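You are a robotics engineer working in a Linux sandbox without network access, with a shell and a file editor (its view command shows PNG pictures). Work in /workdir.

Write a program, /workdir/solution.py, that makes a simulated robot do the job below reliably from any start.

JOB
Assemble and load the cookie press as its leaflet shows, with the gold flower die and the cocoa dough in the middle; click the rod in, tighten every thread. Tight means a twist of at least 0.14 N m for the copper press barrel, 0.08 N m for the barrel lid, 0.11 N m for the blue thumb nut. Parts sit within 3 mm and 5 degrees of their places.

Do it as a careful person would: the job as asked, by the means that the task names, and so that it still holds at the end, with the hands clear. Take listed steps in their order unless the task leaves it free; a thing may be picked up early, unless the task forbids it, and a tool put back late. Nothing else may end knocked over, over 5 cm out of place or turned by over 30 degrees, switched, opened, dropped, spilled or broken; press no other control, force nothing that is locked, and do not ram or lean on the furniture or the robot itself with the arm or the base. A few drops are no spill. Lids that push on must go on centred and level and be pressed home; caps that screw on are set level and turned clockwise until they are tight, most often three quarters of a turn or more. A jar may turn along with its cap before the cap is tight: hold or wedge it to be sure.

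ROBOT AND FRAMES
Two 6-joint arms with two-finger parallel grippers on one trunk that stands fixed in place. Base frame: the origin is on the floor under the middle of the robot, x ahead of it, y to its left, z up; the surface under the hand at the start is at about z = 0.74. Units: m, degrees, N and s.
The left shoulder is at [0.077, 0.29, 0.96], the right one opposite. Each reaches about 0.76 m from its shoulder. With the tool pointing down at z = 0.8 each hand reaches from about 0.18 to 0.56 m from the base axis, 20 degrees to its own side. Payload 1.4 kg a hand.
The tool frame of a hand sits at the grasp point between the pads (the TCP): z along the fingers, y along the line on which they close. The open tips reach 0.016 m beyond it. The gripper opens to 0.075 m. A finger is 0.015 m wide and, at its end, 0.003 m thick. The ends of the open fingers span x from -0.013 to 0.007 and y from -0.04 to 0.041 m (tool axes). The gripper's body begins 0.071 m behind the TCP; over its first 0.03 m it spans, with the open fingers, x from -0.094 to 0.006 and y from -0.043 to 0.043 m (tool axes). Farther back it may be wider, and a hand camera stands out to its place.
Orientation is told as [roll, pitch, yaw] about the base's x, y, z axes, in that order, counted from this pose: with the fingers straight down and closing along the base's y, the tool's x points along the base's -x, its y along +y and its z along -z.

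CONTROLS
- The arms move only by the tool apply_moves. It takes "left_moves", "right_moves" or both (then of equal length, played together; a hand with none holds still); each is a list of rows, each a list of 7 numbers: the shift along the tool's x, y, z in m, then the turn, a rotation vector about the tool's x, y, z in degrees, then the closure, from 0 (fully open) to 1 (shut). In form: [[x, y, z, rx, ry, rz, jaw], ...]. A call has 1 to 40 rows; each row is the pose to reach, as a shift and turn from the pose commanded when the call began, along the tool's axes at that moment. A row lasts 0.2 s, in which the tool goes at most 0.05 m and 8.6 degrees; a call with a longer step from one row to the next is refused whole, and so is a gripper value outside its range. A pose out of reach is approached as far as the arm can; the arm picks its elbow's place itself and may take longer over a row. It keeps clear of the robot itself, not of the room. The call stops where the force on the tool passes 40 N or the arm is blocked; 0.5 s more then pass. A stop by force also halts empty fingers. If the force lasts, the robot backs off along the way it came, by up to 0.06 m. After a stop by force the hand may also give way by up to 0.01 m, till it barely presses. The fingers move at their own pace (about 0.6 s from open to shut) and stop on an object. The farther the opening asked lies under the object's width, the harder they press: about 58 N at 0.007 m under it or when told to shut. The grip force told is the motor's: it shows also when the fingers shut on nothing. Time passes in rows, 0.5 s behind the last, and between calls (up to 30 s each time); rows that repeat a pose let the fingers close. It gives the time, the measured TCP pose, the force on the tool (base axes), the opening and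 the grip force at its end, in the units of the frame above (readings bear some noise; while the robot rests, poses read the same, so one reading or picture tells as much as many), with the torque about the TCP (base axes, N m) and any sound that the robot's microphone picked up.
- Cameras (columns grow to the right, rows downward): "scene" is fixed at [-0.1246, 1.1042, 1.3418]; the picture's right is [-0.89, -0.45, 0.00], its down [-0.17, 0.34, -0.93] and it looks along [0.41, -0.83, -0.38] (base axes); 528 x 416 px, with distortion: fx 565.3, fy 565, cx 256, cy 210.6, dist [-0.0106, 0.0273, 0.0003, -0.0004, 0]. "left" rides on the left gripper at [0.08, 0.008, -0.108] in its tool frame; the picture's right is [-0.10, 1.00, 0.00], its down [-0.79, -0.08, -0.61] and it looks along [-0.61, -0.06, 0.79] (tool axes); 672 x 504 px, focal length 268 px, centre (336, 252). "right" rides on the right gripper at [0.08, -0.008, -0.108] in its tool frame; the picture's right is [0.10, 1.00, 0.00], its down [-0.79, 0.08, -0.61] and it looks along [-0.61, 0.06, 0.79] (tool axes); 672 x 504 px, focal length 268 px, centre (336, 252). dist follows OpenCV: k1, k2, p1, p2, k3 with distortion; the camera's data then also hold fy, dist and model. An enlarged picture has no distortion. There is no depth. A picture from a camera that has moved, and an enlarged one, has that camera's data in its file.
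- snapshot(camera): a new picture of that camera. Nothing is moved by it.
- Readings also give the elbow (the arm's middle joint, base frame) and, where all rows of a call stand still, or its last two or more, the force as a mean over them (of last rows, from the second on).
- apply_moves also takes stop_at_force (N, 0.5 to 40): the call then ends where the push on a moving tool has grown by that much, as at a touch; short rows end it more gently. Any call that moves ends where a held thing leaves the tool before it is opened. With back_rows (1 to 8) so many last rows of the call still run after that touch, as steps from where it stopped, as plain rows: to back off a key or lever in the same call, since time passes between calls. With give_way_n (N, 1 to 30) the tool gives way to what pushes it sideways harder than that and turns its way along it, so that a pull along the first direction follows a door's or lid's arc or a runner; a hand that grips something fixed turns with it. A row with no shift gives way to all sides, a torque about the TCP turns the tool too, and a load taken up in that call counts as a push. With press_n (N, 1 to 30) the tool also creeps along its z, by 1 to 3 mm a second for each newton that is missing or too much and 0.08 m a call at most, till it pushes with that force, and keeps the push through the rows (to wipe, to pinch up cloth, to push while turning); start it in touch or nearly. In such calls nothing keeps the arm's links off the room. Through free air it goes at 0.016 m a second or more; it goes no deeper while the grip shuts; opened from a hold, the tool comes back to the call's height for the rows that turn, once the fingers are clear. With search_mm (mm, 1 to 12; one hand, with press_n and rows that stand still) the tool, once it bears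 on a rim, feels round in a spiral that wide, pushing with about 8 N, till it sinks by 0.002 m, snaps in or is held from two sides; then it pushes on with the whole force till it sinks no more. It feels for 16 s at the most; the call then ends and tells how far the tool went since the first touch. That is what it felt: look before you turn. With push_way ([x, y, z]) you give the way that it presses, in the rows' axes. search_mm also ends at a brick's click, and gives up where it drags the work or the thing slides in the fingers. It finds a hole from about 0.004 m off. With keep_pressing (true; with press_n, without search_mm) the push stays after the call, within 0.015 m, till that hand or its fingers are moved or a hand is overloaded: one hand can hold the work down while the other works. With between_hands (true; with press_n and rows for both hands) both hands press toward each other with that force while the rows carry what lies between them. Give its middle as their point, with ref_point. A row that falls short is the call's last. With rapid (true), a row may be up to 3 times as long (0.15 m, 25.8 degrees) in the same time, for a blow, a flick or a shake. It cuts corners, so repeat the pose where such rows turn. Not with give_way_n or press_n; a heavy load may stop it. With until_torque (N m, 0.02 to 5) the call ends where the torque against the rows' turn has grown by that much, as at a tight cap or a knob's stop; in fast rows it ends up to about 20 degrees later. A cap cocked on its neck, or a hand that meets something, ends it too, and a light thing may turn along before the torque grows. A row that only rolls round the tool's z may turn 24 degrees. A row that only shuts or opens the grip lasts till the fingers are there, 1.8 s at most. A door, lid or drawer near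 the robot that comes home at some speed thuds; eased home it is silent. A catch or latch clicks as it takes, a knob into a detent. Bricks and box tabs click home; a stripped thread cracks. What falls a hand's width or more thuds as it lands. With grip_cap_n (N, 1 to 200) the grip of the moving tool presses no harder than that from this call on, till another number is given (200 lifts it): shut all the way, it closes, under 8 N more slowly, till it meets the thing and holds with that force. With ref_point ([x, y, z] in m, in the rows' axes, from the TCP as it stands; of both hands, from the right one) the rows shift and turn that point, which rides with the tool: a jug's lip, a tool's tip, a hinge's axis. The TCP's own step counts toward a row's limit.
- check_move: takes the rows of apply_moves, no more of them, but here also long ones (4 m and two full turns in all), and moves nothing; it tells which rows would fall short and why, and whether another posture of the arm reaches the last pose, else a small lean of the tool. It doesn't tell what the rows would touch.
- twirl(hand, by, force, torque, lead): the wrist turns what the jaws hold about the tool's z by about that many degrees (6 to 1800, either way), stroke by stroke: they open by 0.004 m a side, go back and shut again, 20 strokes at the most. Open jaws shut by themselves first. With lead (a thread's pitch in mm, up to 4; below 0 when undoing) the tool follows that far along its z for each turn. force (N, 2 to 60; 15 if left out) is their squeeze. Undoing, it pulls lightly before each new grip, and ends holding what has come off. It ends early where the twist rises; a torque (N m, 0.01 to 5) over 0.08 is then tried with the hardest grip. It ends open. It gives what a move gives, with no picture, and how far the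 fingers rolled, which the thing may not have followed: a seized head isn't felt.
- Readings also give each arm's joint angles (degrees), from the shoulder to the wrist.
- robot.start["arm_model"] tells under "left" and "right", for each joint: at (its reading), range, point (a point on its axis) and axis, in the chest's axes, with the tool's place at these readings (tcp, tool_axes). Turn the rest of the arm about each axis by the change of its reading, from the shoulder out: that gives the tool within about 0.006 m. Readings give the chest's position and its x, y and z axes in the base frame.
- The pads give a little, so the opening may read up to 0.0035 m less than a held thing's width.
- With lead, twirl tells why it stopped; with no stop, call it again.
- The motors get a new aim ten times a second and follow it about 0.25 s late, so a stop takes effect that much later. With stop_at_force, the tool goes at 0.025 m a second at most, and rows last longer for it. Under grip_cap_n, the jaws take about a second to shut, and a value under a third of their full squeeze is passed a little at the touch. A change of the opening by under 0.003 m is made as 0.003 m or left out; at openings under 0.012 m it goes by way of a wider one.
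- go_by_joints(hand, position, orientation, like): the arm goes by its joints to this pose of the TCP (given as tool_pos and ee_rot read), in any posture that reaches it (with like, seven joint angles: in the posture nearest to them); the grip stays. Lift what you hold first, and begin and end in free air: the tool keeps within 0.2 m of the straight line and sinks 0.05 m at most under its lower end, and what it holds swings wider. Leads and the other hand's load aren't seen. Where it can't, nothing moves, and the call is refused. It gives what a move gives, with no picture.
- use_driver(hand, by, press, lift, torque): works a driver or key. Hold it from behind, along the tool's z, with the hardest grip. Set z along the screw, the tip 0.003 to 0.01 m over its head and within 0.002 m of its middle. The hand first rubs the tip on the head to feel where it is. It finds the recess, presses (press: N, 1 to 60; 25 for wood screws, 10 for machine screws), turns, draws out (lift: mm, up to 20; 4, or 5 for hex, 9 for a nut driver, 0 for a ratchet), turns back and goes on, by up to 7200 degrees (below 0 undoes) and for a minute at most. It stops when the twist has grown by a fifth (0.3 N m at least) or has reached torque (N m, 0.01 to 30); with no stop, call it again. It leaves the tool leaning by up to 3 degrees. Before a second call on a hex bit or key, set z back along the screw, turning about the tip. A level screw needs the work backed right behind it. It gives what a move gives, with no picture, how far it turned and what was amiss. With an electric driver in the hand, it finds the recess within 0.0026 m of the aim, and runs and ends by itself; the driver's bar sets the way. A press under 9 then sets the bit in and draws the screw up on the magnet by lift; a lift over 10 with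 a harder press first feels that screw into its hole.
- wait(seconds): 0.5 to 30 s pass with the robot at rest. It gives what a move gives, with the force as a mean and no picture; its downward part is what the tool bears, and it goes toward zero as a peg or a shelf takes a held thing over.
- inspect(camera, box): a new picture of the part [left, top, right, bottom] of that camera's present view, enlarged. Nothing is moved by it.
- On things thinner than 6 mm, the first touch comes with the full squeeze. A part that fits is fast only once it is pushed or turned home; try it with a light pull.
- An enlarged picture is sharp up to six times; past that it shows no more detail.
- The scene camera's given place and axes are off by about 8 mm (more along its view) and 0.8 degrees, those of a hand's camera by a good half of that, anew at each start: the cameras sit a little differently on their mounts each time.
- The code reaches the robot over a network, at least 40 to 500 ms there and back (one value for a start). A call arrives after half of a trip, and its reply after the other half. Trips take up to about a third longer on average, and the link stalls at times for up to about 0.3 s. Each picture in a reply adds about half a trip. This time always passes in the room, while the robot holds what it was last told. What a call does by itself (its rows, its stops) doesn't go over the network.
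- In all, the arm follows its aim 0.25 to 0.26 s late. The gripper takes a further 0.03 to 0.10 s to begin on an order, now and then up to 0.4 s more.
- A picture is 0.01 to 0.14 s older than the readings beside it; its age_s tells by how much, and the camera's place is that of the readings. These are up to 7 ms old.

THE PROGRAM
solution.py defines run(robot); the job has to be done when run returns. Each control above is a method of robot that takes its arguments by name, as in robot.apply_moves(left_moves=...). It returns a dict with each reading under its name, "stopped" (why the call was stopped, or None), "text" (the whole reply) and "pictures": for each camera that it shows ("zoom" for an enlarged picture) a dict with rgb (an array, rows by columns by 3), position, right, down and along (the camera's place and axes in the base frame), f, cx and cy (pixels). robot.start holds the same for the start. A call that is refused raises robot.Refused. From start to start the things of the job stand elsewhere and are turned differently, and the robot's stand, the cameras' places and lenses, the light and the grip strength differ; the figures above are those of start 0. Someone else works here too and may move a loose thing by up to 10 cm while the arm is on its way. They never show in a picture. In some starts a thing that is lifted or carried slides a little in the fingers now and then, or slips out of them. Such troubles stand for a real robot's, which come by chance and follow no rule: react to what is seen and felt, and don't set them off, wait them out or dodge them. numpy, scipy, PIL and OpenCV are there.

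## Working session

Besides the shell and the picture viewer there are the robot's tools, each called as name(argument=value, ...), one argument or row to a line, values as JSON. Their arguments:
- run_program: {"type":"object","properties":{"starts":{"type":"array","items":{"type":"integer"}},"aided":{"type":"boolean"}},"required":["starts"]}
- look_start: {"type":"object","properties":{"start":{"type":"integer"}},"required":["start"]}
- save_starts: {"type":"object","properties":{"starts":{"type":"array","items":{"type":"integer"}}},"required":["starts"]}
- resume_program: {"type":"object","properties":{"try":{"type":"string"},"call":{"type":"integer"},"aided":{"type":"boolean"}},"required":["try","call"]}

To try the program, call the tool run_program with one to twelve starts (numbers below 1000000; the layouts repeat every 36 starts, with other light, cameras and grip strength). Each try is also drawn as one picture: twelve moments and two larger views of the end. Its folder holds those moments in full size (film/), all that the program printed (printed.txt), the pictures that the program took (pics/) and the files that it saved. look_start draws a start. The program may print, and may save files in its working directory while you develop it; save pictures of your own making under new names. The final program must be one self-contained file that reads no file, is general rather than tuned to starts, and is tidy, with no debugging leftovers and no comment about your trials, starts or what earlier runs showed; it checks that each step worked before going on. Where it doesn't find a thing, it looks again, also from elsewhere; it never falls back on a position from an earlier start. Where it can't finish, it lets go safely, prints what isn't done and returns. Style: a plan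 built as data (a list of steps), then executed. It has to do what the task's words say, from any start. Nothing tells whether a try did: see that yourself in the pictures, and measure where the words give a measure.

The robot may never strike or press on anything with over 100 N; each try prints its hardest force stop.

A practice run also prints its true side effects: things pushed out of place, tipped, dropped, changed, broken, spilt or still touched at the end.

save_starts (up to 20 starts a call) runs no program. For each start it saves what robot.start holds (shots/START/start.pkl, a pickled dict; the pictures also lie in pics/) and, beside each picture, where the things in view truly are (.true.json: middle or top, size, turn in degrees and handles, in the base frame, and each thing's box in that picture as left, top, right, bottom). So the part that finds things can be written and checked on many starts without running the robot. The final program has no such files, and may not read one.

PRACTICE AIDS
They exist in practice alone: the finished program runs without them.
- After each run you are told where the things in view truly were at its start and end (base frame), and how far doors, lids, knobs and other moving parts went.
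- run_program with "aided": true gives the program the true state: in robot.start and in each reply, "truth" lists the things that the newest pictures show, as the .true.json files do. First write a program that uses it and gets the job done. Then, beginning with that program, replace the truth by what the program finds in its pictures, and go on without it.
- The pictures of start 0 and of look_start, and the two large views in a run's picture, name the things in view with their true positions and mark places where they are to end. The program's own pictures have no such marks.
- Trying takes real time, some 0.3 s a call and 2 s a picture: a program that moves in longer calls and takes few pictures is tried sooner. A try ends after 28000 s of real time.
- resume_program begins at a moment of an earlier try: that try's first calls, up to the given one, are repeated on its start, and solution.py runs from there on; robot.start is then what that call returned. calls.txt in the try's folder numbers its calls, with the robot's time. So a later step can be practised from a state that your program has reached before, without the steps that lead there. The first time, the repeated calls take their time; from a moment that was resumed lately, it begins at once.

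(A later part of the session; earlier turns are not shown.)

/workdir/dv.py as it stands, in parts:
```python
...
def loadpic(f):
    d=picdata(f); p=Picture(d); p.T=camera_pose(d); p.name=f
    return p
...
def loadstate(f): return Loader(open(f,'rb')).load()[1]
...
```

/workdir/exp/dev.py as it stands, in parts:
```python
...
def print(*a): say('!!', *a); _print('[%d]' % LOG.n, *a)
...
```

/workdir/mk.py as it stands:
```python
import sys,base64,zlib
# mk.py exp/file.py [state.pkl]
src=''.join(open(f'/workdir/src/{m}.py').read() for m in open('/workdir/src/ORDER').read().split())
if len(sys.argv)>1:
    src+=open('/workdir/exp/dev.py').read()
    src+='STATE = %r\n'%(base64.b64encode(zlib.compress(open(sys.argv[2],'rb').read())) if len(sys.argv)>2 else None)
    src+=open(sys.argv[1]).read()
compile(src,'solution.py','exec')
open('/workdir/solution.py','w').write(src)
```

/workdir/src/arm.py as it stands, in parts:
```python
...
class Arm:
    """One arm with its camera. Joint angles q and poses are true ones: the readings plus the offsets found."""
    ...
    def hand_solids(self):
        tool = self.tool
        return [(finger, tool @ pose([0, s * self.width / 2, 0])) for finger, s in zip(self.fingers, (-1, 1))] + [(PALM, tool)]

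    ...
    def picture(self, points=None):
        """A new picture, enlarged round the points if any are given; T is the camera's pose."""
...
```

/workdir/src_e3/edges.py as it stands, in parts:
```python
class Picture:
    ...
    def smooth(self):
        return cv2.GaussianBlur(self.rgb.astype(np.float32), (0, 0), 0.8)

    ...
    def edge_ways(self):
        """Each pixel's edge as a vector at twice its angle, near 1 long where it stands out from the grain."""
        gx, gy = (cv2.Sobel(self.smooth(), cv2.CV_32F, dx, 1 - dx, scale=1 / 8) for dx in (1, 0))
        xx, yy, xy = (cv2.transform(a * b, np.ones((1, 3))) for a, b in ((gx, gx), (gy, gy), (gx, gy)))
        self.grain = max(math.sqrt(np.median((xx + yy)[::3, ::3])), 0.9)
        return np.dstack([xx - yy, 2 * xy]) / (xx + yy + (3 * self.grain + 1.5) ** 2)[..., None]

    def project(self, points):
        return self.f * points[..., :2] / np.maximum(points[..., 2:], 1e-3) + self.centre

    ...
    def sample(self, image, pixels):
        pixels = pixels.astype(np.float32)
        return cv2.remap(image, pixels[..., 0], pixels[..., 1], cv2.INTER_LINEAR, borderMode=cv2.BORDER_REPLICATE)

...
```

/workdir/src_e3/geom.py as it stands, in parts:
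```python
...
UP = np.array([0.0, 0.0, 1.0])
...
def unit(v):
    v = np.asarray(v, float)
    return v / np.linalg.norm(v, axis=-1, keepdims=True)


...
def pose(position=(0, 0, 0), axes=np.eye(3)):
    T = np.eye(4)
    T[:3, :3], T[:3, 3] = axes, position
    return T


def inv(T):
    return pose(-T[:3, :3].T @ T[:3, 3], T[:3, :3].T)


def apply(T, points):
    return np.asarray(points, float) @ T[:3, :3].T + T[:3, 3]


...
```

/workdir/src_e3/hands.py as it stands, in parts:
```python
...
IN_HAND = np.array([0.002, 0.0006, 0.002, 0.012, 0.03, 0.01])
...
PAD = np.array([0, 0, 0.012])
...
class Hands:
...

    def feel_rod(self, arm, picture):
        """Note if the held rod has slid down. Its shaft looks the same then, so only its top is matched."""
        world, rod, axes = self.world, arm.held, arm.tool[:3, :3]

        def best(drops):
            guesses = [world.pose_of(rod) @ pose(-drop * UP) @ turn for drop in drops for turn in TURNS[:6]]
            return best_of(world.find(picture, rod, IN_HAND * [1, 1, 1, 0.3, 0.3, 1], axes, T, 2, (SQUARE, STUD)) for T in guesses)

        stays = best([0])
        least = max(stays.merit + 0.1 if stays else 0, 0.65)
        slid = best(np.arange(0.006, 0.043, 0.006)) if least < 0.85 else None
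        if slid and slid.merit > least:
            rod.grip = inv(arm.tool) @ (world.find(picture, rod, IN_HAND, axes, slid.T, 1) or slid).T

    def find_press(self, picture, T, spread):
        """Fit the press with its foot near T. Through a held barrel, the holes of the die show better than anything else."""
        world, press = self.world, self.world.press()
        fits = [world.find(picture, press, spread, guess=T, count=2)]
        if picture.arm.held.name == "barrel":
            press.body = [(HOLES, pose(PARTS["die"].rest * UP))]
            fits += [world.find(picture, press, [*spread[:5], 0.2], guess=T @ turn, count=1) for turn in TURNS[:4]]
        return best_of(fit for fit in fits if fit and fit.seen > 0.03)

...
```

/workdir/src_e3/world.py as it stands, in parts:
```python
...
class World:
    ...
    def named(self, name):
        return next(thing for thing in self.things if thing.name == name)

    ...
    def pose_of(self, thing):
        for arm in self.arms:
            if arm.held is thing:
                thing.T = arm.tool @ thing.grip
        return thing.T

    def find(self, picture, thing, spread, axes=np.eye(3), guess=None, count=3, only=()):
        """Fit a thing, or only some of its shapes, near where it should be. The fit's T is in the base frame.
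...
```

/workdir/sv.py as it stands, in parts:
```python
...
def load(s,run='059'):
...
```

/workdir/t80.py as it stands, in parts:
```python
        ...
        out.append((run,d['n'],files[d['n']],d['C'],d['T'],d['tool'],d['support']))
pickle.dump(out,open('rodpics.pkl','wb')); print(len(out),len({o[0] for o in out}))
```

```bash
cd /workdir && cat > t81.py <<'EOF'
from dv import *
R=pickle.load(open('rodpics.pkl','rb'))
rows=[];res=[]
Z=np.arange(0.0,0.11,0.0005)
for run,n,f,C,T,tool,sup in R:
    p=loadpic(f); p.T=C
    eye=apply(inv(T),C[:3,3]); way=unit(eye*[1,1,0]); side=np.cross(UP,way)
    pts=Z[:,None,None]*UP+0.0045*way+np.array([-0.0015,0,0.0015])[:,None]*side
    px=p.project(apply(inv(C)@T,pts))
    col=p.sample(p.smooth(),px).mean(1)
    rows.append(np.repeat(col[None],6,0))
    b=np.log(col.mean(1)+10)
    sc=[np.percentile(b[k-40:k],30)-np.percentile(b[k:k+16],70)+0.3*(b[k-3:k].mean()-b[k:k+3].mean()) for k in range(40,len(Z)-16)]
    k=int(np.argmax(sc)); res.append((run[5:],n,Z[k+40]*1000,sc[k],sup))
for r in res:
    if abs(r[2]-72)>2.1 or r[3]<0.8: print('%s %d z %.1f score %.2f sup %.2f'%r)
a=np.array([r[2:] for r in res]); print(np.percentile(a,[0,5,25,50,75,95,100],axis=0))
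Image.fromarray(np.clip(np.repeat(np.vstack(rows),4,1),0,255).astype(np.uint8)).save('v/a.png')
EOF
python3 t81.py
```

```text
078_start31 412 z 82.5 score 1.06 sup 0.88
078_start31 414 z 82.5 score 0.76 sup 0.91
078_start31 418 z 83.0 score 0.83 sup 0.89
078_start31 423 z 82.5 score 0.84 sup 0.88
078_start31 427 z 82.5 score 0.87 sup 0.88
078_start32 371 z 72.0 score 0.80 sup 0.67
078_start32 376 z 72.0 score 0.76 sup 0.63
078_start32 378 z 72.0 score 0.79 sup 0.65
078_start33 415 z 73.5 score 0.10 sup 0.74
078_start33 417 z 74.5 score 0.20 sup 0.74
078_start33 422 z 35.0 score 0.23 sup 0.72
078_start33 427 z 35.0 score 0.23 sup 0.70
078_start33 431 z 36.0 score 0.23 sup 0.69
078_start34 429 z 82.5 score 0.59 sup 0.80
078_start34 431 z 82.5 score 0.81 sup 0.82
078_start34 436 z 82.5 score 0.66 sup 0.81
078_start34 441 z 82.0 score 0.70 sup 0.80
078_start37 437 z 82.5 score 1.31 sup 0.87
078_start37 439 z 82.5 score 0.83 sup 0.90
078_start37 443 z 82.5 score 0.73 sup 0.84
078_start37 446 z 82.5 score 0.72 sup 0.86
078_start37 449 z 82.5 score 0.75 sup 0.85
078_start37 465 z 82.5 score 0.81 sup 0.91
078_start37 470 z 82.5 score 0.75 sup 0.86
078_start37 476 z 82.5 score 0.75 sup 0.86
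078_start37 481 z 82.5 score 0.74 sup 0.87
078_start38 417 z 72.0 score 0.52 sup 0.74
078_start38 419 z 82.5 score 0.64 sup 0.75
078_start38 423 z 82.5 score 0.43 sup 0.72
078_start38 428 z 82.5 score 0.43 sup 0.74
078_start38 433 z 82.5 score 0.37 sup 0.72
079_start41 441 z 72.0 score 0.70 sup 0.65
079_start41 445 z 72.0 score 0.65 sup 0.70
079_start41 448 z 71.5 score 0.74 sup 0.67
079_start41 451 z 71.5 score 0.70 sup 0.67
079_start44 474 z 72.0 score 0.75 sup 0.66
079_start44 476 z 72.0 score 0.78 sup 0.66
079_start44 491 z 72.0 score 0.77 sup 0.66
079_start44 501 z 72.0 score 0.79 sup 0.66
079_start45 442 z 82.5 score 1.14 sup 0.83
079_start45 444 z 82.5 score 0.85 sup 0.81
079_start45 449 z 82.5 score 0.65 sup 0.81
079_start45 452 z 82.5 score 0.61 sup 0.81
079_start45 456 z 82.5 score 0.63 sup 0.82
079_start45 466 z 82.5 score 0.80 sup 0.82
079_start45 471 z 82.5 score 0.59 sup 0.80
079_start45 476 z 82.5 score 0.63 sup 0.80
079_start45 483 z 82.5 score 0.67 sup 0.81
079_start46 397 z 72.0 score 0.74 sup 0.66
079_start46 401 z 72.0 score 0.59 sup 0.59
079_start46 405 z 72.0 score 0.57 sup 0.59
081_start48 381 z 58.0 score 1.53 sup 0.66
081_start48 383 z 63.5 score 0.98 sup 0.76
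081_start48 387 z 57.5 score 1.17 sup 0.72
081_start48 389 z 59.5 score 1.25 sup 0.72
081_start48 396 z 60.0 score 1.26 sup 0.71
081_start48 410 z 59.5 score 1.09 sup 0.69
081_start48 415 z 58.0 score 1.19 sup 0.74
081_start48 418 z 58.5 score 1.17 sup 0.66
081_start49 383 z 85.5 score 0.70 sup 0.82
081_start49 385 z 55.5 score 0.43 sup 0.76
081_start49 390 z 72.5 score 0.47 sup 0.69
081_start49 399 z 72.0 score 0.44 sup 0.69
081_start49 401 z 71.5 score 0.39 sup 0.69
081_start50 398 z 72.0 score 0.80 sup 0.66
081_start50 401 z 72.0 score 0.72 sup 0.66
081_start50 403 z 72.0 score 0.73 sup 0.65
081_start51 412 z 83.0 score 1.29 sup 0.87
081_start51 414 z 82.5 score 1.11 sup 0.87
081_start51 418 z 82.5 score 1.05 sup 0.87
081_start51 421 z 82.5 score 1.05 sup 0.87
081_start51 423 z 82.5 score 1.09 sup 0.88
081_start52 359 z 85.5 score 1.21 sup 0.96
081_start52 361 z 85.5 score 0.64 sup 0.86
081_start52 365 z 85.5 score 0.86 sup 0.87
081_start52 367 z 86.5 score 0.85 sup 0.86
081_start55 443 z 72.0 score 0.78 sup 0.75
[[35.    0.1   0.53]
 [58.05  0.39  0.61]
 [72.    0.72  0.66]
 [72.    0.85  0.71]
 [82.5   1.12  0.81]
 [82.95  1.3   0.88]
 [86.5   1.7   0.96]]
```

View /workdir/v/a.png

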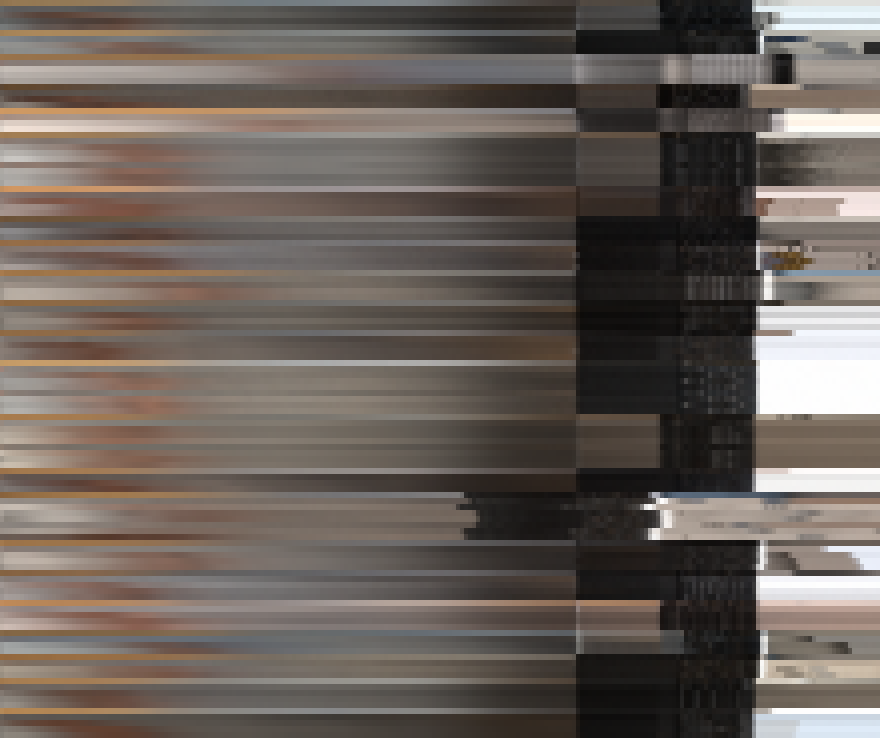

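```bash
cd /workdir && head -20 src/geom.py && cat > t82.py <<'EOF'
from dv import *
from scipy import ndimage
R=pickle.load(open('rodpics.pkl','rb'))
def scores(p,T):
    T=inv(p.T)@T
    front=unit(inv(T)[:3,3]*[1,1,0])
    drops=np.arange(-0.008,0.042,0.0005)
    def sharpness(marks):
        r,z=np.array(marks).T/1000
        pts=r[:,None,None,None,None]*front+(z[:,None,None,None]-drops[:,None,None]+np.array([-0.0006,0.0006])[:,None])[...,None]*UP+np.array([-0.0012,0,0.0012])[:,None]*np.cross(UP,front)
        px=p.project(apply(T,pts))
        col=np.log(p.sample(p.smooth(),px.reshape(-1,6,2)).reshape(px.shape[:-1]+(3,)).mean(-2)+15)
        s=np.linalg.norm(col[...,1,:]-col[...,0,:],axis=-1)
        return s/(s+K)
    m=sharpness([(5,71.9),(4,82),(2.3,94)])
    m=(m+2*ndimage.maximum_filter1d(m,5,axis=1))/3
    sh=sharpness([(5,z) for z in range(45,70)]).max(0)
    return drops*1000, m.sum(0)-W*sh, m, sh
P=[]
for run,n,f,C,T,tool,sup in R:
    p=loadpic(f); p.T=C; P.append(p)
for K,W in ((0.3,1),(0.3,2),(0.3,3),(0.15,2),(0.6,2)):
    res=[]
    for p,(run,n,f,C,T,tool,sup) in zip(P,R):
        d,s,m,sh=scores(p,T)
        true=12.5 if run.endswith('081_start48') else 0
        near=np.abs(d-true)<(5 if true else 3.5)
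        res.append((run[5:],n,d[s.argmax()],s.max(),s[near].max()-s[~near].max(),s[near].max()-s[np.abs(d)<3].max()))
    print('K',K,'W',W,np.percentile([r[3] for r in res],[0,5,50]),'margin',np.percentile([r[4] for r in res],[0,2,5,25,50]))
    for r in res:
        if r[4]<0.15 or (K,W)==(0.3,2) and abs(r[2])>2: print('   %s %d drop %.1f score %.2f margin %.2f over stay %.2f'%r)
EOF
python3 t82.py
```

```text
import copy
import functools
import math

import cv2
import numpy as np
from scipy import ndimage, optimize, spatial
from scipy.spatial.transform import Rotation

UP = np.array([0.0, 0.0, 1.0])
FINGERS_DOWN = np.diag([-1.0, 1.0, -1.0])


def first(entry):
    return entry[0]


def unit(v):
    v = np.asarray(v, float)
    return v / np.linalg.norm(v, axis=-1, keepdims=True)
K 0.3 W 1 [1.54 1.61 1.87] margin [0.05 0.13 0.17 0.35 0.58]
   079_start41 445 drop 0.5 score 1.69 margin 0.14 over stay 0.00
   079_start42 382 drop 0.0 score 1.63 margin 0.12 over stay 0.00
   079_start44 474 drop 0.0 score 1.55 margin 0.05 over stay 0.00
   079_start44 497 drop 0.0 score 1.60 margin 0.10 over stay 0.00
K 0.3 W 2 [1.29 1.35 1.67] margin [0.01 0.07 0.13 0.36 0.58]
   079_start41 445 drop 0.5 score 1.43 margin 0.08 over stay 0.00
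   079_start41 448 drop 0.0 score 1.41 margin 0.12 over stay 0.00
   079_start42 382 drop 0.0 score 1.46 margin 0.01 over stay 0.00
   079_start44 464 drop 0.0 score 1.47 margin 0.08 over stay 0.00
   079_start44 474 drop 0.0 score 1.29 margin 0.02 over stay 0.00
   079_start44 491 drop 0.0 score 1.32 margin 0.13 over stay 0.00
   079_start44 497 drop 0.0 score 1.38 margin 0.07 over stay 0.00
   081_start48 381 drop 13.5 score 1.95 margin 0.68 over stay 1.83
   081_start48 383 drop 13.0 score 1.58 margin 0.26 over stay 0.84
   081_start48 387 drop 15.0 score 1.71 margin 0.35 over stay 1.59
   081_start48 389 drop 12.5 score 1.80 margin 0.61 over stay 1.87
   081_start48 396 drop 12.0 score 1.67 margin 0.51 over stay 1.73
   081_start48 410 drop 12.5 score 1.72 margin 0.42 over stay 1.51
   081_start48 415 drop 14.5 score 1.76 margin 0.33 over stay 1.15
   081_start48 418 drop 12.5 score 1.60 margin 0.66 over stay 1.56
   081_start53 450 drop 0.5 score 1.40 margin 0.13 over stay 0.00
K 0.3 W 3 [0.99 1.1  1.44] margin [-0.1   0.01  0.08  0.34  0.57]
   078_start32 376 drop -1.0 score 0.99 margin 0.14 over stay 0.00
   079_start41 445 drop 0.5 score 1.16 margin 0.03 over stay 0.00
   079_start41 448 drop 0.0 score 1.15 margin 0.08 over stay 0.00
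   079_start41 451 drop 0.5 score 1.14 margin 0.11 over stay 0.00
   079_start42 382 drop 10.0 score 1.39 margin -0.10 over stay 0.00
   079_start43 367 drop -0.5 score 1.28 margin 0.08 over stay 0.00
   079_start44 464 drop 10.5 score 1.23 margin -0.02 over stay 0.00
   079_start44 474 drop 10.5 score 1.03 margin -0.00 over stay 0.00
   079_start44 476 drop 0.0 score 1.06 margin 0.14 over stay 0.00
   079_start44 491 drop 0.0 score 1.08 margin 0.09 over stay 0.00
   079_start44 497 drop 0.0 score 1.17 margin 0.03 over stay 0.00
   079_start44 501 drop 0.0 score 1.11 margin 0.15 over stay 0.00
   081_start50 392 drop 0.0 score 1.37 margin 0.12 over stay 0.00
   081_start52 367 drop 0.0 score 1.36 margin 0.13 over stay 0.00
   081_start53 450 drop 0.5 score 1.18 margin 0.10 over stay 0.00
K 0.15 W 2 [1.3  1.34 1.7 ] margin [-0.17 -0.06  0.02  0.31  0.53]
   078_start32 376 drop -1.0 score 1.30 margin 0.11 over stay 0.00
   078_start39 417 drop 0.0 score 1.41 margin 0.13 over stay 0.00
   079_start41 445 drop 0.5 score 1.48 margin 0.03 over stay 0.00
   079_start41 448 drop 0.5 score 1.46 margin 0.08 over stay 0.00
   079_start41 451 drop 0.5 score 1.47 margin 0.13 over stay 0.00
   079_start42 382 drop 10.0 score 1.66 margin -0.17 over stay 0.00
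   079_start43 367 drop 0.5 score 1.50 margin 0.01 over stay 0.00
   079_start44 464 drop 9.5 score 1.49 margin -0.07 over stay 0.00
   079_start44 474 drop 10.5 score 1.34 margin -0.11 over stay 0.00
   079_start44 476 drop -0.5 score 1.30 margin 0.02 over stay 0.00
   079_start44 491 drop 10.0 score 1.33 margin -0.05 over stay 0.00
   079_start44 497 drop 10.0 score 1.41 margin -0.05 over stay 0.00
   079_start44 501 drop 0.0 score 1.33 margin 0.03 over stay 0.00
   081_start50 392 drop 0.0 score 1.57 margin 0.03 over stay 0.00
   081_start52 367 drop 0.0 score 1.61 margin 0.10 over stay 0.00
   081_start53 450 drop -1.5 score 1.46 margin 0.08 over stay 0.00
K 0.6 W 2 [1.15 1.24 1.47] margin [0.12 0.17 0.22 0.41 0.57]
   079_start41 445 drop -0.5 score 1.23 margin 0.12 over stay 0.00
   079_start44 474 drop 0.0 score 1.22 margin 0.14 over stay 0.00
```

```bash
cd /workdir && sed -i 's/m.sum(0)-W\*sh/np.array(M)@m-W*sh/; s/for K,W in .*/for K,W,M in ((0.3,2,(2,1,1)),(0.3,2,(2,0.5,1)),(0.5,2,(2,1,1)),(0.5,3,(2,0.5,1)),(0.5,1,(2,1,1)),(0.3,1,(1.5,0.5,1))):/; s/ or (K,W)==(0.3,2) and abs(r\[2\])>2/ or M==(2,1,1) and (K,W)==(0.5,2) and abs(r[2])>1.6/' t82.py && python3 t82.py
```

```text
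K 0.3 W 2 [1.94 2.06 2.36] margin [0.51 0.64 0.68 0.89 1.07]
K 0.3 W 2 [1.63 1.69 2.16] margin [0.6  0.64 0.68 0.98 1.17]
K 0.5 W 2 [1.71 1.83 2.15] margin [0.54 0.67 0.77 0.89 1.02]
   081_start48 381 drop 13.5 score 2.54 margin 1.36 over stay 2.02
   081_start48 383 drop 13.0 score 2.07 margin 0.86 over stay 0.86
   081_start48 387 drop 15.0 score 2.24 margin 1.00 over stay 1.67
   081_start48 389 drop 12.5 score 2.36 margin 1.29 over stay 2.02
   081_start48 396 drop 12.0 score 2.24 margin 1.20 over stay 1.94
   081_start48 410 drop 12.5 score 2.25 margin 1.07 over stay 1.65
   081_start48 415 drop 14.0 score 2.30 margin 0.97 over stay 1.16
   081_start48 418 drop 14.0 score 2.12 margin 1.21 over stay 1.60
K 0.5 W 3 [1.26 1.31 1.84] margin [0.53 0.57 0.6  0.94 1.13]
K 0.5 W 1 [1.86 1.99 2.29] margin [0.33 0.61 0.74 0.91 1.02]
K 0.3 W 1 [1.66 1.7  1.99] margin [0.5  0.56 0.57 0.76 0.91]
```

```bash
cd /workdir && cat sub.py && cat > e8.py <<'EOF'
from sub import sub
s=open('src/hands.py').read()
a=s.index('    def feel_rod(self'); b=s.index('    def find_press(self')
s=s[:a]+'''    def feel_rod(self, arm, picture):
        """Note if the held rod has slid along its length. Its shaft looks the same then, but is smooth only up to three sharp steps."""
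        rod, drops = arm.held, np.arange(-0.008, 0.042, 0.0005)
        T = inv(picture.T) @ self.world.pose_of(rod)
        front = unit(inv(T)[:3, 3] * [1, 1, 0])

        def sharpness(radius, height):
            points = [radius * front + side * np.cross(UP, front) + np.outer(height + end - drops, UP)
                      for end in (-0.0006, 0.0006) for side in (-0.0012, 0, 0.0012)]
            colours = picture.sample(picture.smooth(), picture.project(apply(T, np.array(points)))) + 15
            step = np.linalg.norm(np.log(colours[:3].mean(0) / colours[3:].mean(0)), axis=-1)
            return step / (step + 0.5)

        steps = np.array([2 * sharpness(0.005, 0.0719), sharpness(0.004, 0.082), sharpness(0.0023, 0.094)])
        shaft = np.max([sharpness(0.005, height) for height in np.arange(0.045, 0.07, 0.001)], 0)
        score = (steps + 2 * ndimage.maximum_filter1d(steps, 5)).sum(0) / 3 - 2 * shaft
        if score.max() > 1.2 and abs(drops[score.argmax()]) > 0.002:
            rod.grip = rod.grip @ pose(-drops[score.argmax()] * UP)
            fit = self.world.find(picture, rod, IN_HAND * 0.5, arm.tool[:3, :3], count=1)
            rod.grip = inv(arm.tool) @ fit.T if fit else rod.grip

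'''+s[b:]
open('src/hands.py','w').write(s)
EOF
python3 e8.py && cat > t83.py <<'EOF'
from dv import *
import types
R=pickle.load(open('rodpics.pkl','rb'))
job=loadstate('runs/081_start48/state_09.pkl'); world=job.world; rod=world.named('rod')
for run,n,f,C,T,tool,sup in R:
    p=loadpic(f); p.T=C; p.edge_ways()
    arm=world.left
    fake=types.SimpleNamespace(held=rod,tool=tool,width=0.0086,fingers=arm.fingers)
    p.arm=arm; p.hand=[(s,inv(C)@t) for s,t in Arm.hand_solids(fake)]
    world.pose_of=lambda th: tool@th.grip if th is rod else th.T
    out=[]
    for d in (0,0.005,0.011,0.02,0.03):
        rod.grip=inv(tool)@T@pose(d*UP)
        job.hands.feel_rod(fake,p)
        out.append(apply(inv(rod.grip),PAD)[2]*1000)
    if np.ptp(out)>2 or run.endswith('48'): print(run,n,'was %.1f'%(apply(inv(inv(tool)@T),PAD)[2]*1000),np.array(out), 'bottom moved',(apply(rod.grip,[0,0,0])-apply(inv(tool)@T,[0,0,0]))*1000)
EOF
python3 t83.py; grep -n "only" src/*.py | head -20
```

```text
def sub(f,a,b,n=1):
    s=open(f'/workdir/src/{f}.py').read(); assert s.count(a)==n,(f,a,s.count(a)); open(f'/workdir/src/{f}.py','w').write(s.replace(a,b))
runs/081_start48 381 was 53.6 [67.05 67.05 67.05 67.05 23.6 ] bottom moved [-14.17  -0.24 -26.44]
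runs/081_start48 383 was 54.7 [67.31 67.31 67.31 67.31 54.77] bottom moved [ 0.24  0.03 -0.03]
runs/081_start48 387 was 52.7 [67.13 67.13 67.13 67.13 22.73] bottom moved [-14.08  -0.49 -26.49]
runs/081_start48 389 was 54.2 [66.57 66.57 66.57 66.57 24.2 ] bottom moved [-13.87  -0.46 -26.6 ]
runs/081_start48 396 was 55.0 [67.12 67.12 67.12 67.12 67.06] bottom moved [ 4.91 -0.07 11.11]
runs/081_start48 410 was 55.2 [67.27 67.27 67.27 67.27 25.22] bottom moved [-14.75  -0.47 -26.12]
runs/081_start48 415 was 53.0 [66.81 66.81 66.81 66.81 22.97] bottom moved [-13.69  -0.4  -26.69]
runs/081_start48 418 was 52.4 [66.1  66.1  66.1  66.1  22.37] bottom moved [-13.56  -0.39 -26.76]
src/edges.py:56:    rings and walls name the corners and the sides of the section that show as edges; soft rings show in outline only."""
src/hands.py:74:        """Note if the held rod has slid along its length. Its shaft looks the same then, but is smooth only up to three sharp steps."""
src/job.py:154:        fits = [self.world.find(picture, rod, spread, guess=rod.T @ turn, count=1, only=[SQUARE]) for turn in TURNS[:6]]
src/planner.py:132:        The fingers pass under the handle only from its side."""
src/world.py:170:    def find(self, picture, thing, spread, axes=np.eye(3), guess=None, count=3, only=()):
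src/world.py:171:        """Fit a thing, or only some of its shapes, near where it should be. The fit's T is in the base frame.
src/world.py:176:        body = [solid for solid in thing.body if not only or solid[0] in only]
src/world.py:177:        covers = self.covers(picture, thing) + [solid for solid in thing.solids(back @ guess) if only and solid[0] not in only]
```

```bash
cd /workdir && cat exp/r9.py && python3 mk.py exp/r9.py runs/081_start48/state_09.pkl && grep state runs/081_start48/trace.txt | tail -2
```

```text
def run(robot):
    dev_run(robot, first=9, last=11)
[333] == state 08 t 613 real 734 s
[369] == state 09 t 666 real 798 s
```

resume_program(
  try="081_start48",
  call=369,
)

```text
start 48: the program ran to its end; ended at 760 s after 61 calls; force stops 0; side effects: none; picture: runs/082_start48/film.png
truly, at the start (base frame, m): cookie press foot middle [0.453, 0.105, 0.756], turned 10.0 degrees; flower die middle [0.471, 0.326, 0.763], turned -89.0 degrees; honey dough round middle [0.442, -0.085, 0.759], turned -90.0 degrees; cocoa dough round middle [0.381, -0.05, 0.759], turned -90.0 degrees; honey dough round middle [0.381, -0.121, 0.759], turned -90.0 degrees; press piston middle [0.478, 0.211, 0.753], turned 72.0 degrees; press handle middle [0.349, 0.063, 0.746], turned -128.0 degrees; copper press barrel middle [0.661, 0.308, 0.765], turned 62.0 degrees; piston rod middle [0.555, 0.026, 0.795], turned -78.0 degrees; barrel lid middle [0.523, 0.415, 0.751], turned 19.0 degrees; blue thumb nut middle [0.626, 0.094, 0.748], turned 4.0 degrees; star die middle [0.391, 0.324, 0.763], turned -89.0 degrees; dough plate middle [0.401, -0.085, 0.746], turned -90.0 degrees; die holder middle [0.471, 0.326, 0.75], turned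 -89.0 degrees; ribbon die middle [0.551, 0.328, 0.763], turned -89.0 degrees; rod holder middle [0.555, 0.026, 0.756], turned -78.0 degrees
truly, at the end (base frame, m): cookie press foot middle [0.363, 0.234, 0.756], turned -4.0 degrees; flower die middle [0.363, 0.234, 0.76], turned -121.0 degrees; honey dough round middle [0.362, 0.235, 0.833], turned -60.0 degrees; cocoa dough round middle [0.363, 0.233, 0.804], turned -58.0 degrees; press piston middle [0.362, 0.235, 0.861], turned 28.0 degrees; press handle middle [0.349, 0.063, 0.746], turned -128.0 degrees; copper press barrel middle [0.363, 0.234, 0.82], turned -98.0 degrees; piston rod middle [0.362, 0.235, 0.906], turned -63.0 degrees; barrel lid middle [0.523, 0.415, 0.751], turned 19.0 degrees; blue thumb nut middle [0.626, 0.094, 0.748], turned 4.0 degrees; star die middle [0.391, 0.324, 0.763], turned -89.0 degrees; die holder middle [0.471, 0.326, 0.75], turned -89.0 degrees; ribbon die middle [0.551, 0.328, 0.763], turned -89.0 degrees; rod holder middle [0.552, 0.027, 0.756], turned -78.0 degrees; dough plate middle [0.401, -0.085, 0.746], turned -90.0 degrees; sugar bee middle [0.595, 0.51, 0.764], turned 0.0 degrees
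[430] done t 760 real 84
```

```bash
cd /workdir && ./tr.sh 082_start48 369 430; cat src/planner.py src/eyes.py
```

```text
[369] == step 9 insert rod
[380] feel_rod pad at 73.7
[381] take rod left cost 5.4 lean 27 w 8.6 f 52.8 grip err [0.09 0.58 22.4] [0.06 -1.08 0.31]
[383] feel_rod pad at 72.7
[387] feel_rod pad at 72.9
[387] sight rod shift [-0.28 -0.37 0.91] at [-0.72 0.29 143.01]
[391] feel_rod pad at 72.9
[391] sight rod shift [0.3 -0.15 0.47] at [-0.35 0.71 138.24]
[400] lower from 140.9 to 125.9 reached 125.6 off [1.59 -0.01] tilt 0.1 F [-1.4 0. -0.3]
[404] in_place rod True [-1.2 -0.21 121.53] tilt 0.5
[404] == step 10 click rod
[410] flick aim z 72.0
[411] flick aim z 71.5
[412] flick aim z 71.0
[413] flick aim z 70.5
[414] flick aim z 70.0
[415] flick aim z 69.5
[416] flick aim z 69.0
[417] flick aim z 68.5
[418] flick aim z 68.0
[419] flick aim z 67.5
[420] flick aim z 67.0
[421] flick aim z 66.5
[422] flick aim z 66.0
[423] flick aim z 65.5
[424] flick aim z 65.0
[425] flick aim z 64.5
[426] flick aim z 64.0
[427] flick aim z 63.5
[428] flick aim z 63.0
[429] HEARD heard: snap
[429] flick aim z 62.5
[430] !! done t 760 real 84


HOLDS = np.array([pose(0.158 * UP, hand_axes(yaw, -lean)) @ pose([0, 0, -0.008]) for yaw in range(0, 360, 10) for lean in (86, 92)])
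HOLD_WAY = 0.06


def azimuth(way):
    return math.degrees(math.atan2(way[1], way[0]))


class Move:
    """One way to carry a part: the arm, the part's pose as it is taken, the grasp, and the pose that it is brought to."""

    def __init__(self, cost, arm=None, start=None, grasp=None, end=None):
        self.cost, self.arm, self.start, self.grasp, self.end = cost, arm, start, grasp, end


class Planner:
    """Chooses arms, grasps and places."""

    def __init__(self, world):
        self.world = world
        self.site = None

    def awkwardness(self, arm, tools, rise, width, ignore=()):
        """A cost for each tool pose; infinite where it, or the pose that much above it, is out of the question."""
        flat = tools.reshape(-1, 4, 4)
        both = np.stack([flat, flat + pose(rise * UP) - np.eye(4)])
        q, room = arm.chain.solve(both)
        room = room.min(0)
        sight = np.linspace(PAD, arm.mount[:3, 3], 8)[1:5]
        cost = np.full(len(flat), np.inf)
        fit = np.flatnonzero((room > 0.05) & (flat[:, 2, 2] < 0.1))
        if len(fit):
            clear = self.world.clearance(arm, q[:, fit], width, ignore=ignore, alone=True).min(0)
            lean = np.degrees(np.arccos(-flat[fit, 2, 2].clip(-1, 1)))
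            camera = (both[1, fit] @ arm.mount)[:, 0, 3]
            farther = both[1, fit]
            farther[:, :2, 3] += 0.01 * unit(farther[:, :2, 3] - arm.base[:2])
            points = np.einsum("kij,nj->kni", flat[fit, :3, :3], sight) + flat[fit, None, :3, 3]
            blind = np.any([other.distance(points).min(1) < 0.003 for other in self.world.standing() if other not in ignore], 0)
            cost[fit] = np.where(clear > 0.003, (lean / 20) ** 2 + 0.02 / np.maximum(clear, 0.001) + 0.15 / room[fit]
                                 + 0.3 * q[0, fit, 5] ** 2 + 0.7 * (q[0, fit, 4] - math.pi / 2) ** 2
                                 + 100 * np.maximum(0.18 - camera, 0) + 3 * blind + 6 * (arm.chain.solve(farther)[1] < 0.03), np.inf)
        return cost.reshape(tools.shape[:-2])

    def handling(self, arm, thing, T):
        """For each of the part's grasps: the cost of holding it at T, and the turn of T about its own axis that is best for that."""
        part = PARTS[thing.name]
        poses = T @ part.turns
        ignore = [thing] + (self.world.pressed if self.world.on_press(thing.middle(T)) else [])
        cost = self.awkwardness(arm, poses @ part.grasps[:, None], part.rise, opening_for(thing), ignore) + part.askew / 10
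        return cost.min(1), poses[np.arange(len(poses)), cost.argmin(1)]

    def fitting(self, arm, thing, ends):
        """For each of the part's grasps: the cost of putting it into the press, and the best of the poses at its entry."""
        part = PARTS[thing.name]
        rise = max(self.world.top() - ends[0, 2, 3], 0) + 0.012
        cost = self.awkwardness(arm, ends @ part.grasps[:, None], rise, part.opening, [thing] + self.world.pressed)
        cost[~part.fit] = np.inf
        return cost.min(1), ends[cost.argmin(1)]

    def best_move(self, thing, starts, ends):
        """The cheapest pairing of what handling or fitting gave for each arm."""
        moves = [Move(here[k] + there[k], arm, start[k], grasp, end[k])
                 for arm, (here, start), (there, end) in zip(self.world.arms, starts, ends)
                 for k, grasp in enumerate(PARTS[thing.name].grasps)]
        return min(moves, key=lambda move: move.cost)

    def each_arm(self, method, *arguments):
        return [method(arm, *arguments) for arm in self.world.arms]

    def free_spots(self, thing, obstacles, margin, spacing):
        points = GRID[::spacing, ::spacing].reshape(-1, 2)
        points = np.c_[points, np.full(len(points), TABLE + 0.003)]
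        room = np.min([other.distance(points) for other in obstacles if other is not thing], 0)
        return points[(self.world.inside(points) > margin + 0.015) & (room > margin)] - 0.003 * UP

    def lies(self, thing, worker):
        """Poses on free spots of the table, handy for the working arm, in which a part can be left."""
        half = {"barrel": 0.03, "handle": 0.03}.get(thing.name, thing.body[0][0].radius)
        spots = self.free_spots(thing, self.world.standing(), half + 0.018, 6)
        spots = spots[np.linalg.norm(spots - self.site, axis=1) > 0.09 + half]
        far = [np.linalg.norm(spots - arm.base, axis=1) for arm in (worker, self.world.other(worker))]
        order, chosen = np.argsort(np.abs(far[0] - 0.4) + np.maximum(far[1] - 0.48, 0) * 0.5), []
        for spot in spots[order]:
            if len(chosen) < 14 and all(np.linalg.norm(spot - other) > 0.035 for other in chosen):
                chosen.append(spot)
        if thing.name not in ("barrel", "handle"):
            return [pose(spot) for spot in chosen]
        flat = LOOKS[thing.name].lies[0]
        found = [T @ flat for spot in chosen for T in spun(pose(spot), azimuth(worker.base - spot) + np.arange(-90, 91, 30))]
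        others = [other for other in self.world.standing() if other is not thing]
        return [T for T in found if min(other.distance(thing.corners(T)).min() for other in others) > 0.012
                and self.world.inside(thing.corners(T)).min() > 0.025]

    def detour(self, thing, worker, ends):
        """The best move to a free spot from which the part can then be brought to the ends; its cost counts both legs."""
        starts, best = self.each_arm(self.handling, thing, thing.T), Move(np.inf)
        for lie in self.lies(thing, worker):
            there = self.each_arm(self.handling, thing, lie)
            move = self.best_move(thing, starts, there)
            move.cost = 3.5 + 0.3 * move.cost + self.best_move(thing, there, ends).cost
            best = min(best, move, key=lambda move: move.cost)
        return best

    def free_way(self, arm, thing, length):
        """The level shift of that length for which a hand, and a thing that may come along with it, have the most room."""
        ways = length * np.array([heading(angle) for angle in range(0, 360, 30)])
        ignore = [thing, arm.held] + self.world.pressed
        room = np.min([other.distance(thing.corners() + ways[:, None]).min(1) for other in self.world.standing() if other not in ignore], 0)
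        costs = self.awkwardness(arm, np.array([shifted(arm.tool, way) for way in ways]), 0, arm.width, ignore)
        return ways[np.argmin(np.minimum(costs, 100) + 0.1 / np.maximum(room, 0.001))]

    def sweep(self, arm, thing, point, other=None, margin=0.002):
        """The widest range of yaws, clockwise, through which a hand can turn a part at a point.

        other gives the joint angles of the other arm if it is near."""
        yaws = azimuth(point - arm.base) + np.arange(140, -141, -5)
        q, room = arm.chain.solve(spun(pose(point), yaws) @ THREADS[thing.name].grasp)
        width = PARTS[thing.name].opening
        ignore = [thing] + [near for near in self.world.standing() if np.linalg.norm((near.middle() - point)[:2]) < 0.03]
        good = (room > 0.03 + 6 * margin) & (self.world.clearance(arm, q, width, ignore=ignore, alone=True) > 0.012)
        if other is not None:
            good &= self.world.apart(arm, q, width, other) > 0.012
        runs, count = ndimage.label(good)
        return yaws[runs == np.argmax(np.bincount(runs[good]))][1:-1] if count else yaws[:0]

    def hold(self, worker, point, handles, margin=0.002):
        """For each yaw of the handle: the cost and the pose of the other hand's best hold of the rod.

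        The fingers pass under the handle only from its side."""
        holder, nut = self.world.other(worker), self.world.named("nut")
        tools, costs = pose(point) @ HOLDS, np.full(len(HOLDS), np.inf)
        q, room = holder.chain.solve(np.stack([tools @ pose([0, 0, -back]) for back in (0, 0.02, HOLD_WAY)]))
        gone = [thing for thing in self.world.things if thing.name in PARTS]
        for k in np.flatnonzero(room.min(0) > 0.03 + 3 * margin):
            clear = self.world.clearance(holder, q[:, k], PARTS["rod"].opening, ignore=gone, alone=True).min()
            strokes = self.sweep(worker, nut, point + PARTS["nut"].rest * UP, q[0, k], margin) if clear > margin else []
            if len(strokes) > 8 + 500 * margin:
                costs[k] = 80 / len(strokes) + 0.15 / room[:, k].min() + 0.01 / clear + 0.7 * (q[0, k, 4] - math.pi / 2) ** 2
        askew = np.abs(wrap(np.subtract.outer(handles, [azimuth(tool[:3, 2]) for tool in tools]) + 90, 180))
        costs = np.where(askew < 30, costs + (askew / 18) ** 2, np.inf)
        return costs.min(1), tools[costs.argmin(1)]

    def reach(self, thing, worker, parts, site=None):
        """The cost of taking a part when its turn comes: with those before it gone, and the press at the site if one is given.

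        The rod cannot be put down on the way, so the same hand has to get it into the press."""
        world, now = self.world, self.world.things
        world.things = [other for other in now if other.name != "foot" and other not in parts[:parts.index(thing)]]
        if site is not None:
            world.things.append(Thing("press", pose(site), [FOOT] if thing.name in ("die", "barrel") else WHOLE_PRESS))
        costs = []
        for arm in world.arms:
            cost = self.handling(arm, thing, thing.T)[0]
            if thing.name == "rod" and site is not None:
                ends = pose(site + PARTS["rod"].entry * UP) @ TURNS @ PARTS["rod"].grasps[:, None]
                cost = cost + self.awkwardness(arm, ends, 0.02, 0.02, world.things[-1:]).min(1) - 4 * (arm is not worker)
            costs.append(cost.min() + 4 * (arm is not worker))
        world.things = now
        return min(*costs, np.inf if thing.name == "rod" and site is not None else 60)

    def choose_site(self):
        """Where the press is built, by which arm, and the parts that have to be cleared away from there first."""
        world = self.world
        foot = world.named("foot")
        parts = [thing for name in list(PARTS)[1:] for thing in world.things if thing.name == name]
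        loose = [thing for thing in parts if thing.name in ("barrel", "piston", "lid", "handle", "nut")]
        spots = self.free_spots(foot, [thing for thing in world.things if thing not in loose], 0.052, 4)
        crowd = sum(np.clip((0.1 - thing.distance(spots + 0.005 * UP)) / 0.03, 0, 1.5) for thing in loose)
        ranked = []
        for worker in world.arms:
            far = [np.linalg.norm((spots - arm.base)[:, :2], axis=1) for arm in (worker, world.other(worker))]
            cost = ((far[0] - 0.3) / 0.035) ** 2 + (np.maximum(0.54 - far[1], 0) / 0.03) ** 2 + (np.maximum(far[1] - 0.68, 0) / 0.03) ** 2
            cost += np.maximum(0.3 - spots[:, 0], 0) / 0.03 + np.maximum(0.08 - world.inside(spots), 0) / 0.02
            ranked += [(own + crowding, own, worker, spot) for own, crowding, spot in zip(cost, crowd, spots) if own < 12]
        unhindered = {(thing, arm): self.reach(thing, arm, parts) for thing in parts for arm in {entry[2] for entry in ranked}}
        best, tried = (np.inf,), []
        for _, cost, worker, spot in sorted(ranked, key=first):
            if len(tried) >= 14 and np.isfinite(best[0]) or any(np.linalg.norm(spot - other) < 0.02 for other in tried):
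                continue
            tried.append(spot)
            cost += self.hold(worker, spot, np.arange(0, 180, 10), 0.01)[0].reshape(2, -1).min(0).max()
            cost += 0.3 * self.awkwardness(worker, spun(pose(spot), SPINS) @ PARTS["foot"].grasps[1], 0.03, 0.073, loose + [foot]).min()
            in_the_way = []
            for thing in parts if np.isfinite(cost) else []:
                reach = self.reach(thing, worker, parts, spot)
                if thing in loose and (reach > unhindered[thing, worker] + 5 or thing.distance(spot + 0.005 * UP) < 0.062):
                    in_the_way.append(thing)
                cost += 0.4 * (unhindered[thing, worker] + 6 if thing in in_the_way else reach)
            best = min(best, (cost, spot, worker, in_the_way), key=first)
        if not np.isfinite(best[0]):
            raise Trouble("there is no room to build the press")
        self.site = best[1]
        return best[2:]


def opening_for(thing):
    return 0.06 if thing.name == "handle" else PARTS[thing.name].opening


SURVEY = {
    "left": [(2, 14, 76, 71, 101, -87), (60, -7, 109, 74, 119, -69), (13, 2, 91, 80, 92, -13), (12, 23, 65, 81, 83, -13),
             (38, -6, 85, 81, 98, 21), (-3, 8, 88, 77, 81, 34), (22, -10, 101, 81, 87, 39), (40, 11, 85, 80, 94, 73),
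             (3, 20, 61, 80, 74, 83), (10, 46, 58, 76, 90, 55), (45, 45, 58, 76, 100, -40), (-11, 45, 60, 80, 75, -80)],
    "right": [(45, 1, 101, 51, 112, -82), (62, 8, 82, 64, 114, -80), (20, 11, 72, 78, 87, -47), (37, 20, 69, 76, 88, -16),
              (41, 37, 41, 81, 76, 37), (34, 28, 60, 81, 66, 50), (39, 18, 76, 79, 80, 50), (13, 9, 88, 70, 60, 53),
              (58, 20, 66, 74, 90, 54), (35, 46, 58, 76, 90, 55), (57, 45, 58, 76, 100, -40), (22, 45, 60, 80, 75, -80)],
}
FROM_AFAR = np.array([0.003, 0.003, 0.0015, 0.01, 0.01, 0.12])
DIE_SEATS = [pose([x, 0, 0.02]) for x in (-0.08, 0, 0.08)]


class Eyes:
    """Finding the things on the table."""

    def __init__(self, world):
        self.world = world

    def look_round(self, arm, postures):
        pictures = []
        self.world.park(self.world.other(arm))
        for q in np.radians(postures):
            if not arm.held:
                arm.open_on_the_way(0.075)
            if self.world.clearance(arm, q[None])[0] > 0.03:
                self.world.travel(arm, arm.chain.forward(q))
                pictures.append(arm.picture())
        return pictures

    def landmark(self, thing, pictures):
        """Sightings of a thing in pictures whose poses are still some degrees off: those on which most of them agree."""
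        found = []
        for picture in pictures:
            for T, score in patches([picture], LOOKS[thing.name], 2):
                way = T[:3, 3] - picture.T[:3, 3]
                side = unit(np.cross(way, UP))
                thing.T = T
                fit = self.world.find(picture, thing, [0.004, 0.004, 0.06 * np.linalg.norm(way), 0.04, 0.04, 0.04],
                                      np.array([side, np.cross(unit(way), side), unit(way)]).T, count=2)
                if fit and fit.support > 0.55:
                    found.append((picture, fit, score * (fit.support - 0.5)))
        thing.T = None
        if not found:
            return []
        places = np.array([fit.T[:2, 3] for _, fit, _ in found])
        near = spatial.distance.cdist(places, places) < 0.045
        agreed = near[np.argmax(near @ [weight for _, _, weight in found])]
        thing.T = pose([*np.median(places[agreed], 0), TABLE])
        return [(picture, thing, apply(inv(picture.T), thing.middle(fit.T))) for (picture, fit, _), ok in zip(found, agreed) if ok]

    def fits(self, thing, T, pictures, count):
        """Fits of a thing, put at T, in the pictures that show that place best."""
        i, j = np.rint((T[:2, 3] - GRID[0, 0]) / CELL).astype(int).clip(8, np.array(GRID.shape[:2]) - 9)
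        weights = [from_above(picture, 0.012)[1][i - 8:i + 9, j - 8:j + 9].min() for picture in pictures]
        thing.T = T
        found = [(pictures[k], self.world.find(pictures[k], thing, FROM_AFAR, count=1))
                 for k in np.argsort(weights)[::-1][:count] if weights[k] > 0]
        return [(picture, fit) for picture, fit in found if fit]

    def weigh(self, thing, guess, pictures):
        """How well the edges bear out a thing near a guessed pose, and the pose that they agree on."""
        found = [fit for _, fit in self.fits(thing, guess, pictures, 5)]
        if not found:
            return 0.0, guess
        turn = np.median([rotvec(fit.T[:3, :3] @ guess[:3, :3].T)[2] for fit in found])
        shift = np.median([thing.middle(fit.T) for fit in found], 0) - thing.middle(guess)
        return np.mean([fit.merit for fit in found]), shifted(turned(guess, turn * UP, thing.middle(guess)), shift * [1, 1, 0])

    def search(self, thing, pictures, near=None):
        """Find a thing by its colour and check it by its edges; near is a place and a distance to keep to."""
        look, before = LOOKS[thing.name], thing.T
        taken = [other for other in self.world.standing() if other is not thing and other.name not in BEDS.get(thing.name, ())
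                 and not (thing.name == "foot" and other in self.world.pressed)]
        best = look.least, None
        for T, score in patches(pictures, look, 10, near):
            if any(other.distance(T[:3, 3] + look.height * UP) < 0.004 for other in taken):
                continue
            T = shifted(T, self.world.ground(thing, T[:3, 3]) * UP)
            tries = [self.weigh(thing, T @ lie, pictures) for lie in look.lies]
            tries.append(self.weigh(thing, max(tries, key=first)[1], pictures))
            best = max(best, *[(merit + 0.2 * score, T) for merit, T in tries], key=first)
            if best[0] > 0.88:
                break
        thing.T = before
        if best[1] is not None:
            self.world.move(thing, best[1])
        return best[1] is not None

    def look_for(self, thing):
        """Find a thing again, from those postures first that look at where it was."""
        last, pictures = thing.middle(), []

        def askance(arm, posture):
            seen = apply(inv(arm.chain.forward(np.radians(posture)) @ arm.mount), last)
            return np.linalg.norm(seen[:2]) / max(seen[2], 0.01) + 4 * np.linalg.norm(seen)

        views = {arm: sorted(SURVEY[arm.side], key=lambda posture: askance(arm, posture)) for arm in self.world.arms}
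        nearer, farther = sorted(views, key=lambda arm: (bool(arm.held), askance(arm, views[arm][0])))
        for arm, postures, near in ((nearer, views[nearer][:4], (last, 0.14)), (nearer, views[nearer][4:], (last, 0.25)),
                                    (farther, views[farther], None)):
            pictures += self.look_round(arm, postures)
            if pictures and self.search(thing, pictures, near):
                return True
        return False

    def take_stock(self, pictures):
        """Calibrate the arms and find everything in the pictures. Gives the names of what is missing."""
        world = self.world
        world.things = [Thing(name) for name in ("foot", "lid", "nut")]
        sightings = [sighting for thing in world.things for sighting in self.landmark(thing, pictures)]
        if len(sightings) < 8:
            return ["foot"]
        world.calibrate(sightings, pictures)
        world.things, missing = [], []
        for name in ("die holder", "plate", "cocoa", "honey", "honey", "foot", "lid", "nut", "barrel", "rod holder", "handle", "piston"):
            thing = Thing(name)
            if name == "die holder":
                thing.body += [(DIE, seat) for seat in DIE_SEATS]
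            bed = [other for other in world.things if other.name in BEDS.get(name, ())]
            if not self.search(thing, pictures, (bed[0].T[:3, 3], 0.075) if bed else None):
                missing.append(name)
                continue
            world.things.append(thing)
            if name == "die holder":
                self.sort_dies(thing, pictures)
            if name == "rod holder":
                world.things.append(Thing("rod", shifted(thing.T, 0.008 * UP)))
        marks = [thing for thing in world.things if thing.name not in ("rod", "barrel", "plate", "die holder")]
        world.calibrate([(picture, thing, apply(inv(picture.T), thing.middle(fit.T))) for thing in marks
                         for picture, fit in self.fits(thing, thing.T, pictures, 24) if fit.support > 0.55], pictures)
        for thing in world.things:
            if thing.name in ("barrel", "plate", "die holder"):
                self.search(thing, pictures, (thing.middle(), 0.03))
        if not missing:
            world.named("rod").T[:2, 3] = world.named("rod holder").T[:2, 3]
        self.map_table(pictures)
        return missing

    def sort_dies(self, holder, pictures):
        gold = colour_map(pictures, LOOKS["die"].height, LOOKS["die"].colour)[0]
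        seats = [holder.T @ seat for seat in DIE_SEATS]
        seats.sort(key=lambda T: -gold[np.linalg.norm(GRID - T[:2, 3], axis=-1) < 0.02].mean())
        holder.body = holder.body[:1]
        self.world.things += [Thing(name, T) for name, T in zip(("die", "other die", "other die"), seats)]

    def map_table(self, pictures):
        """The table's outline, and blocks for whatever else stands on it: a large one is the leaflet, leaning back."""
        share, weight = colour_map(pictures, 0.0, bare)
        free = cv2.morphologyEx(np.uint8(share > 0.5), cv2.MORPH_OPEN, np.ones((5, 5)))
        labels, _ = ndimage.label(free)
        top = labels == np.argmax(np.bincount(labels[labels > 0]))
        self.world.table = spatial.ConvexHull(GRID[top]).equations
        known = np.zeros(top.shape, np.uint8)
        for thing in self.world.things:
            cv2.fillConvexPoly(known, cv2.convexHull(np.int32((thing.corners()[:, :2] - GRID[0, 0]) / CELL)[:, ::-1].copy()), 1)
        rest = (share < 0.3) & (weight > 0.05) & (self.world.inside(GRID) > 0.006) & (cv2.dilate(known, np.ones((7, 7))) == 0)
        labels, count = ndimage.label(cv2.morphologyEx(np.uint8(rest), cv2.MORPH_OPEN, np.ones((9, 9))))
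        for cells in (GRID[labels == k + 1] for k in range(count)):
            plan = cells[spatial.ConvexHull(cells).vertices] * 1000
            height = 265 if np.ptp(cells[:, 1]) > 0.25 and len(cells) * CELL ** 2 > 0.025 else 45
            corners = np.vstack([np.c_[plan, np.zeros(len(plan))], np.c_[plan + [0.55 * height, 0], np.full(len(plan), height)]])
            self.world.things.append(Thing("clutter", pose(TABLE * UP), [Block(corners)]))
```

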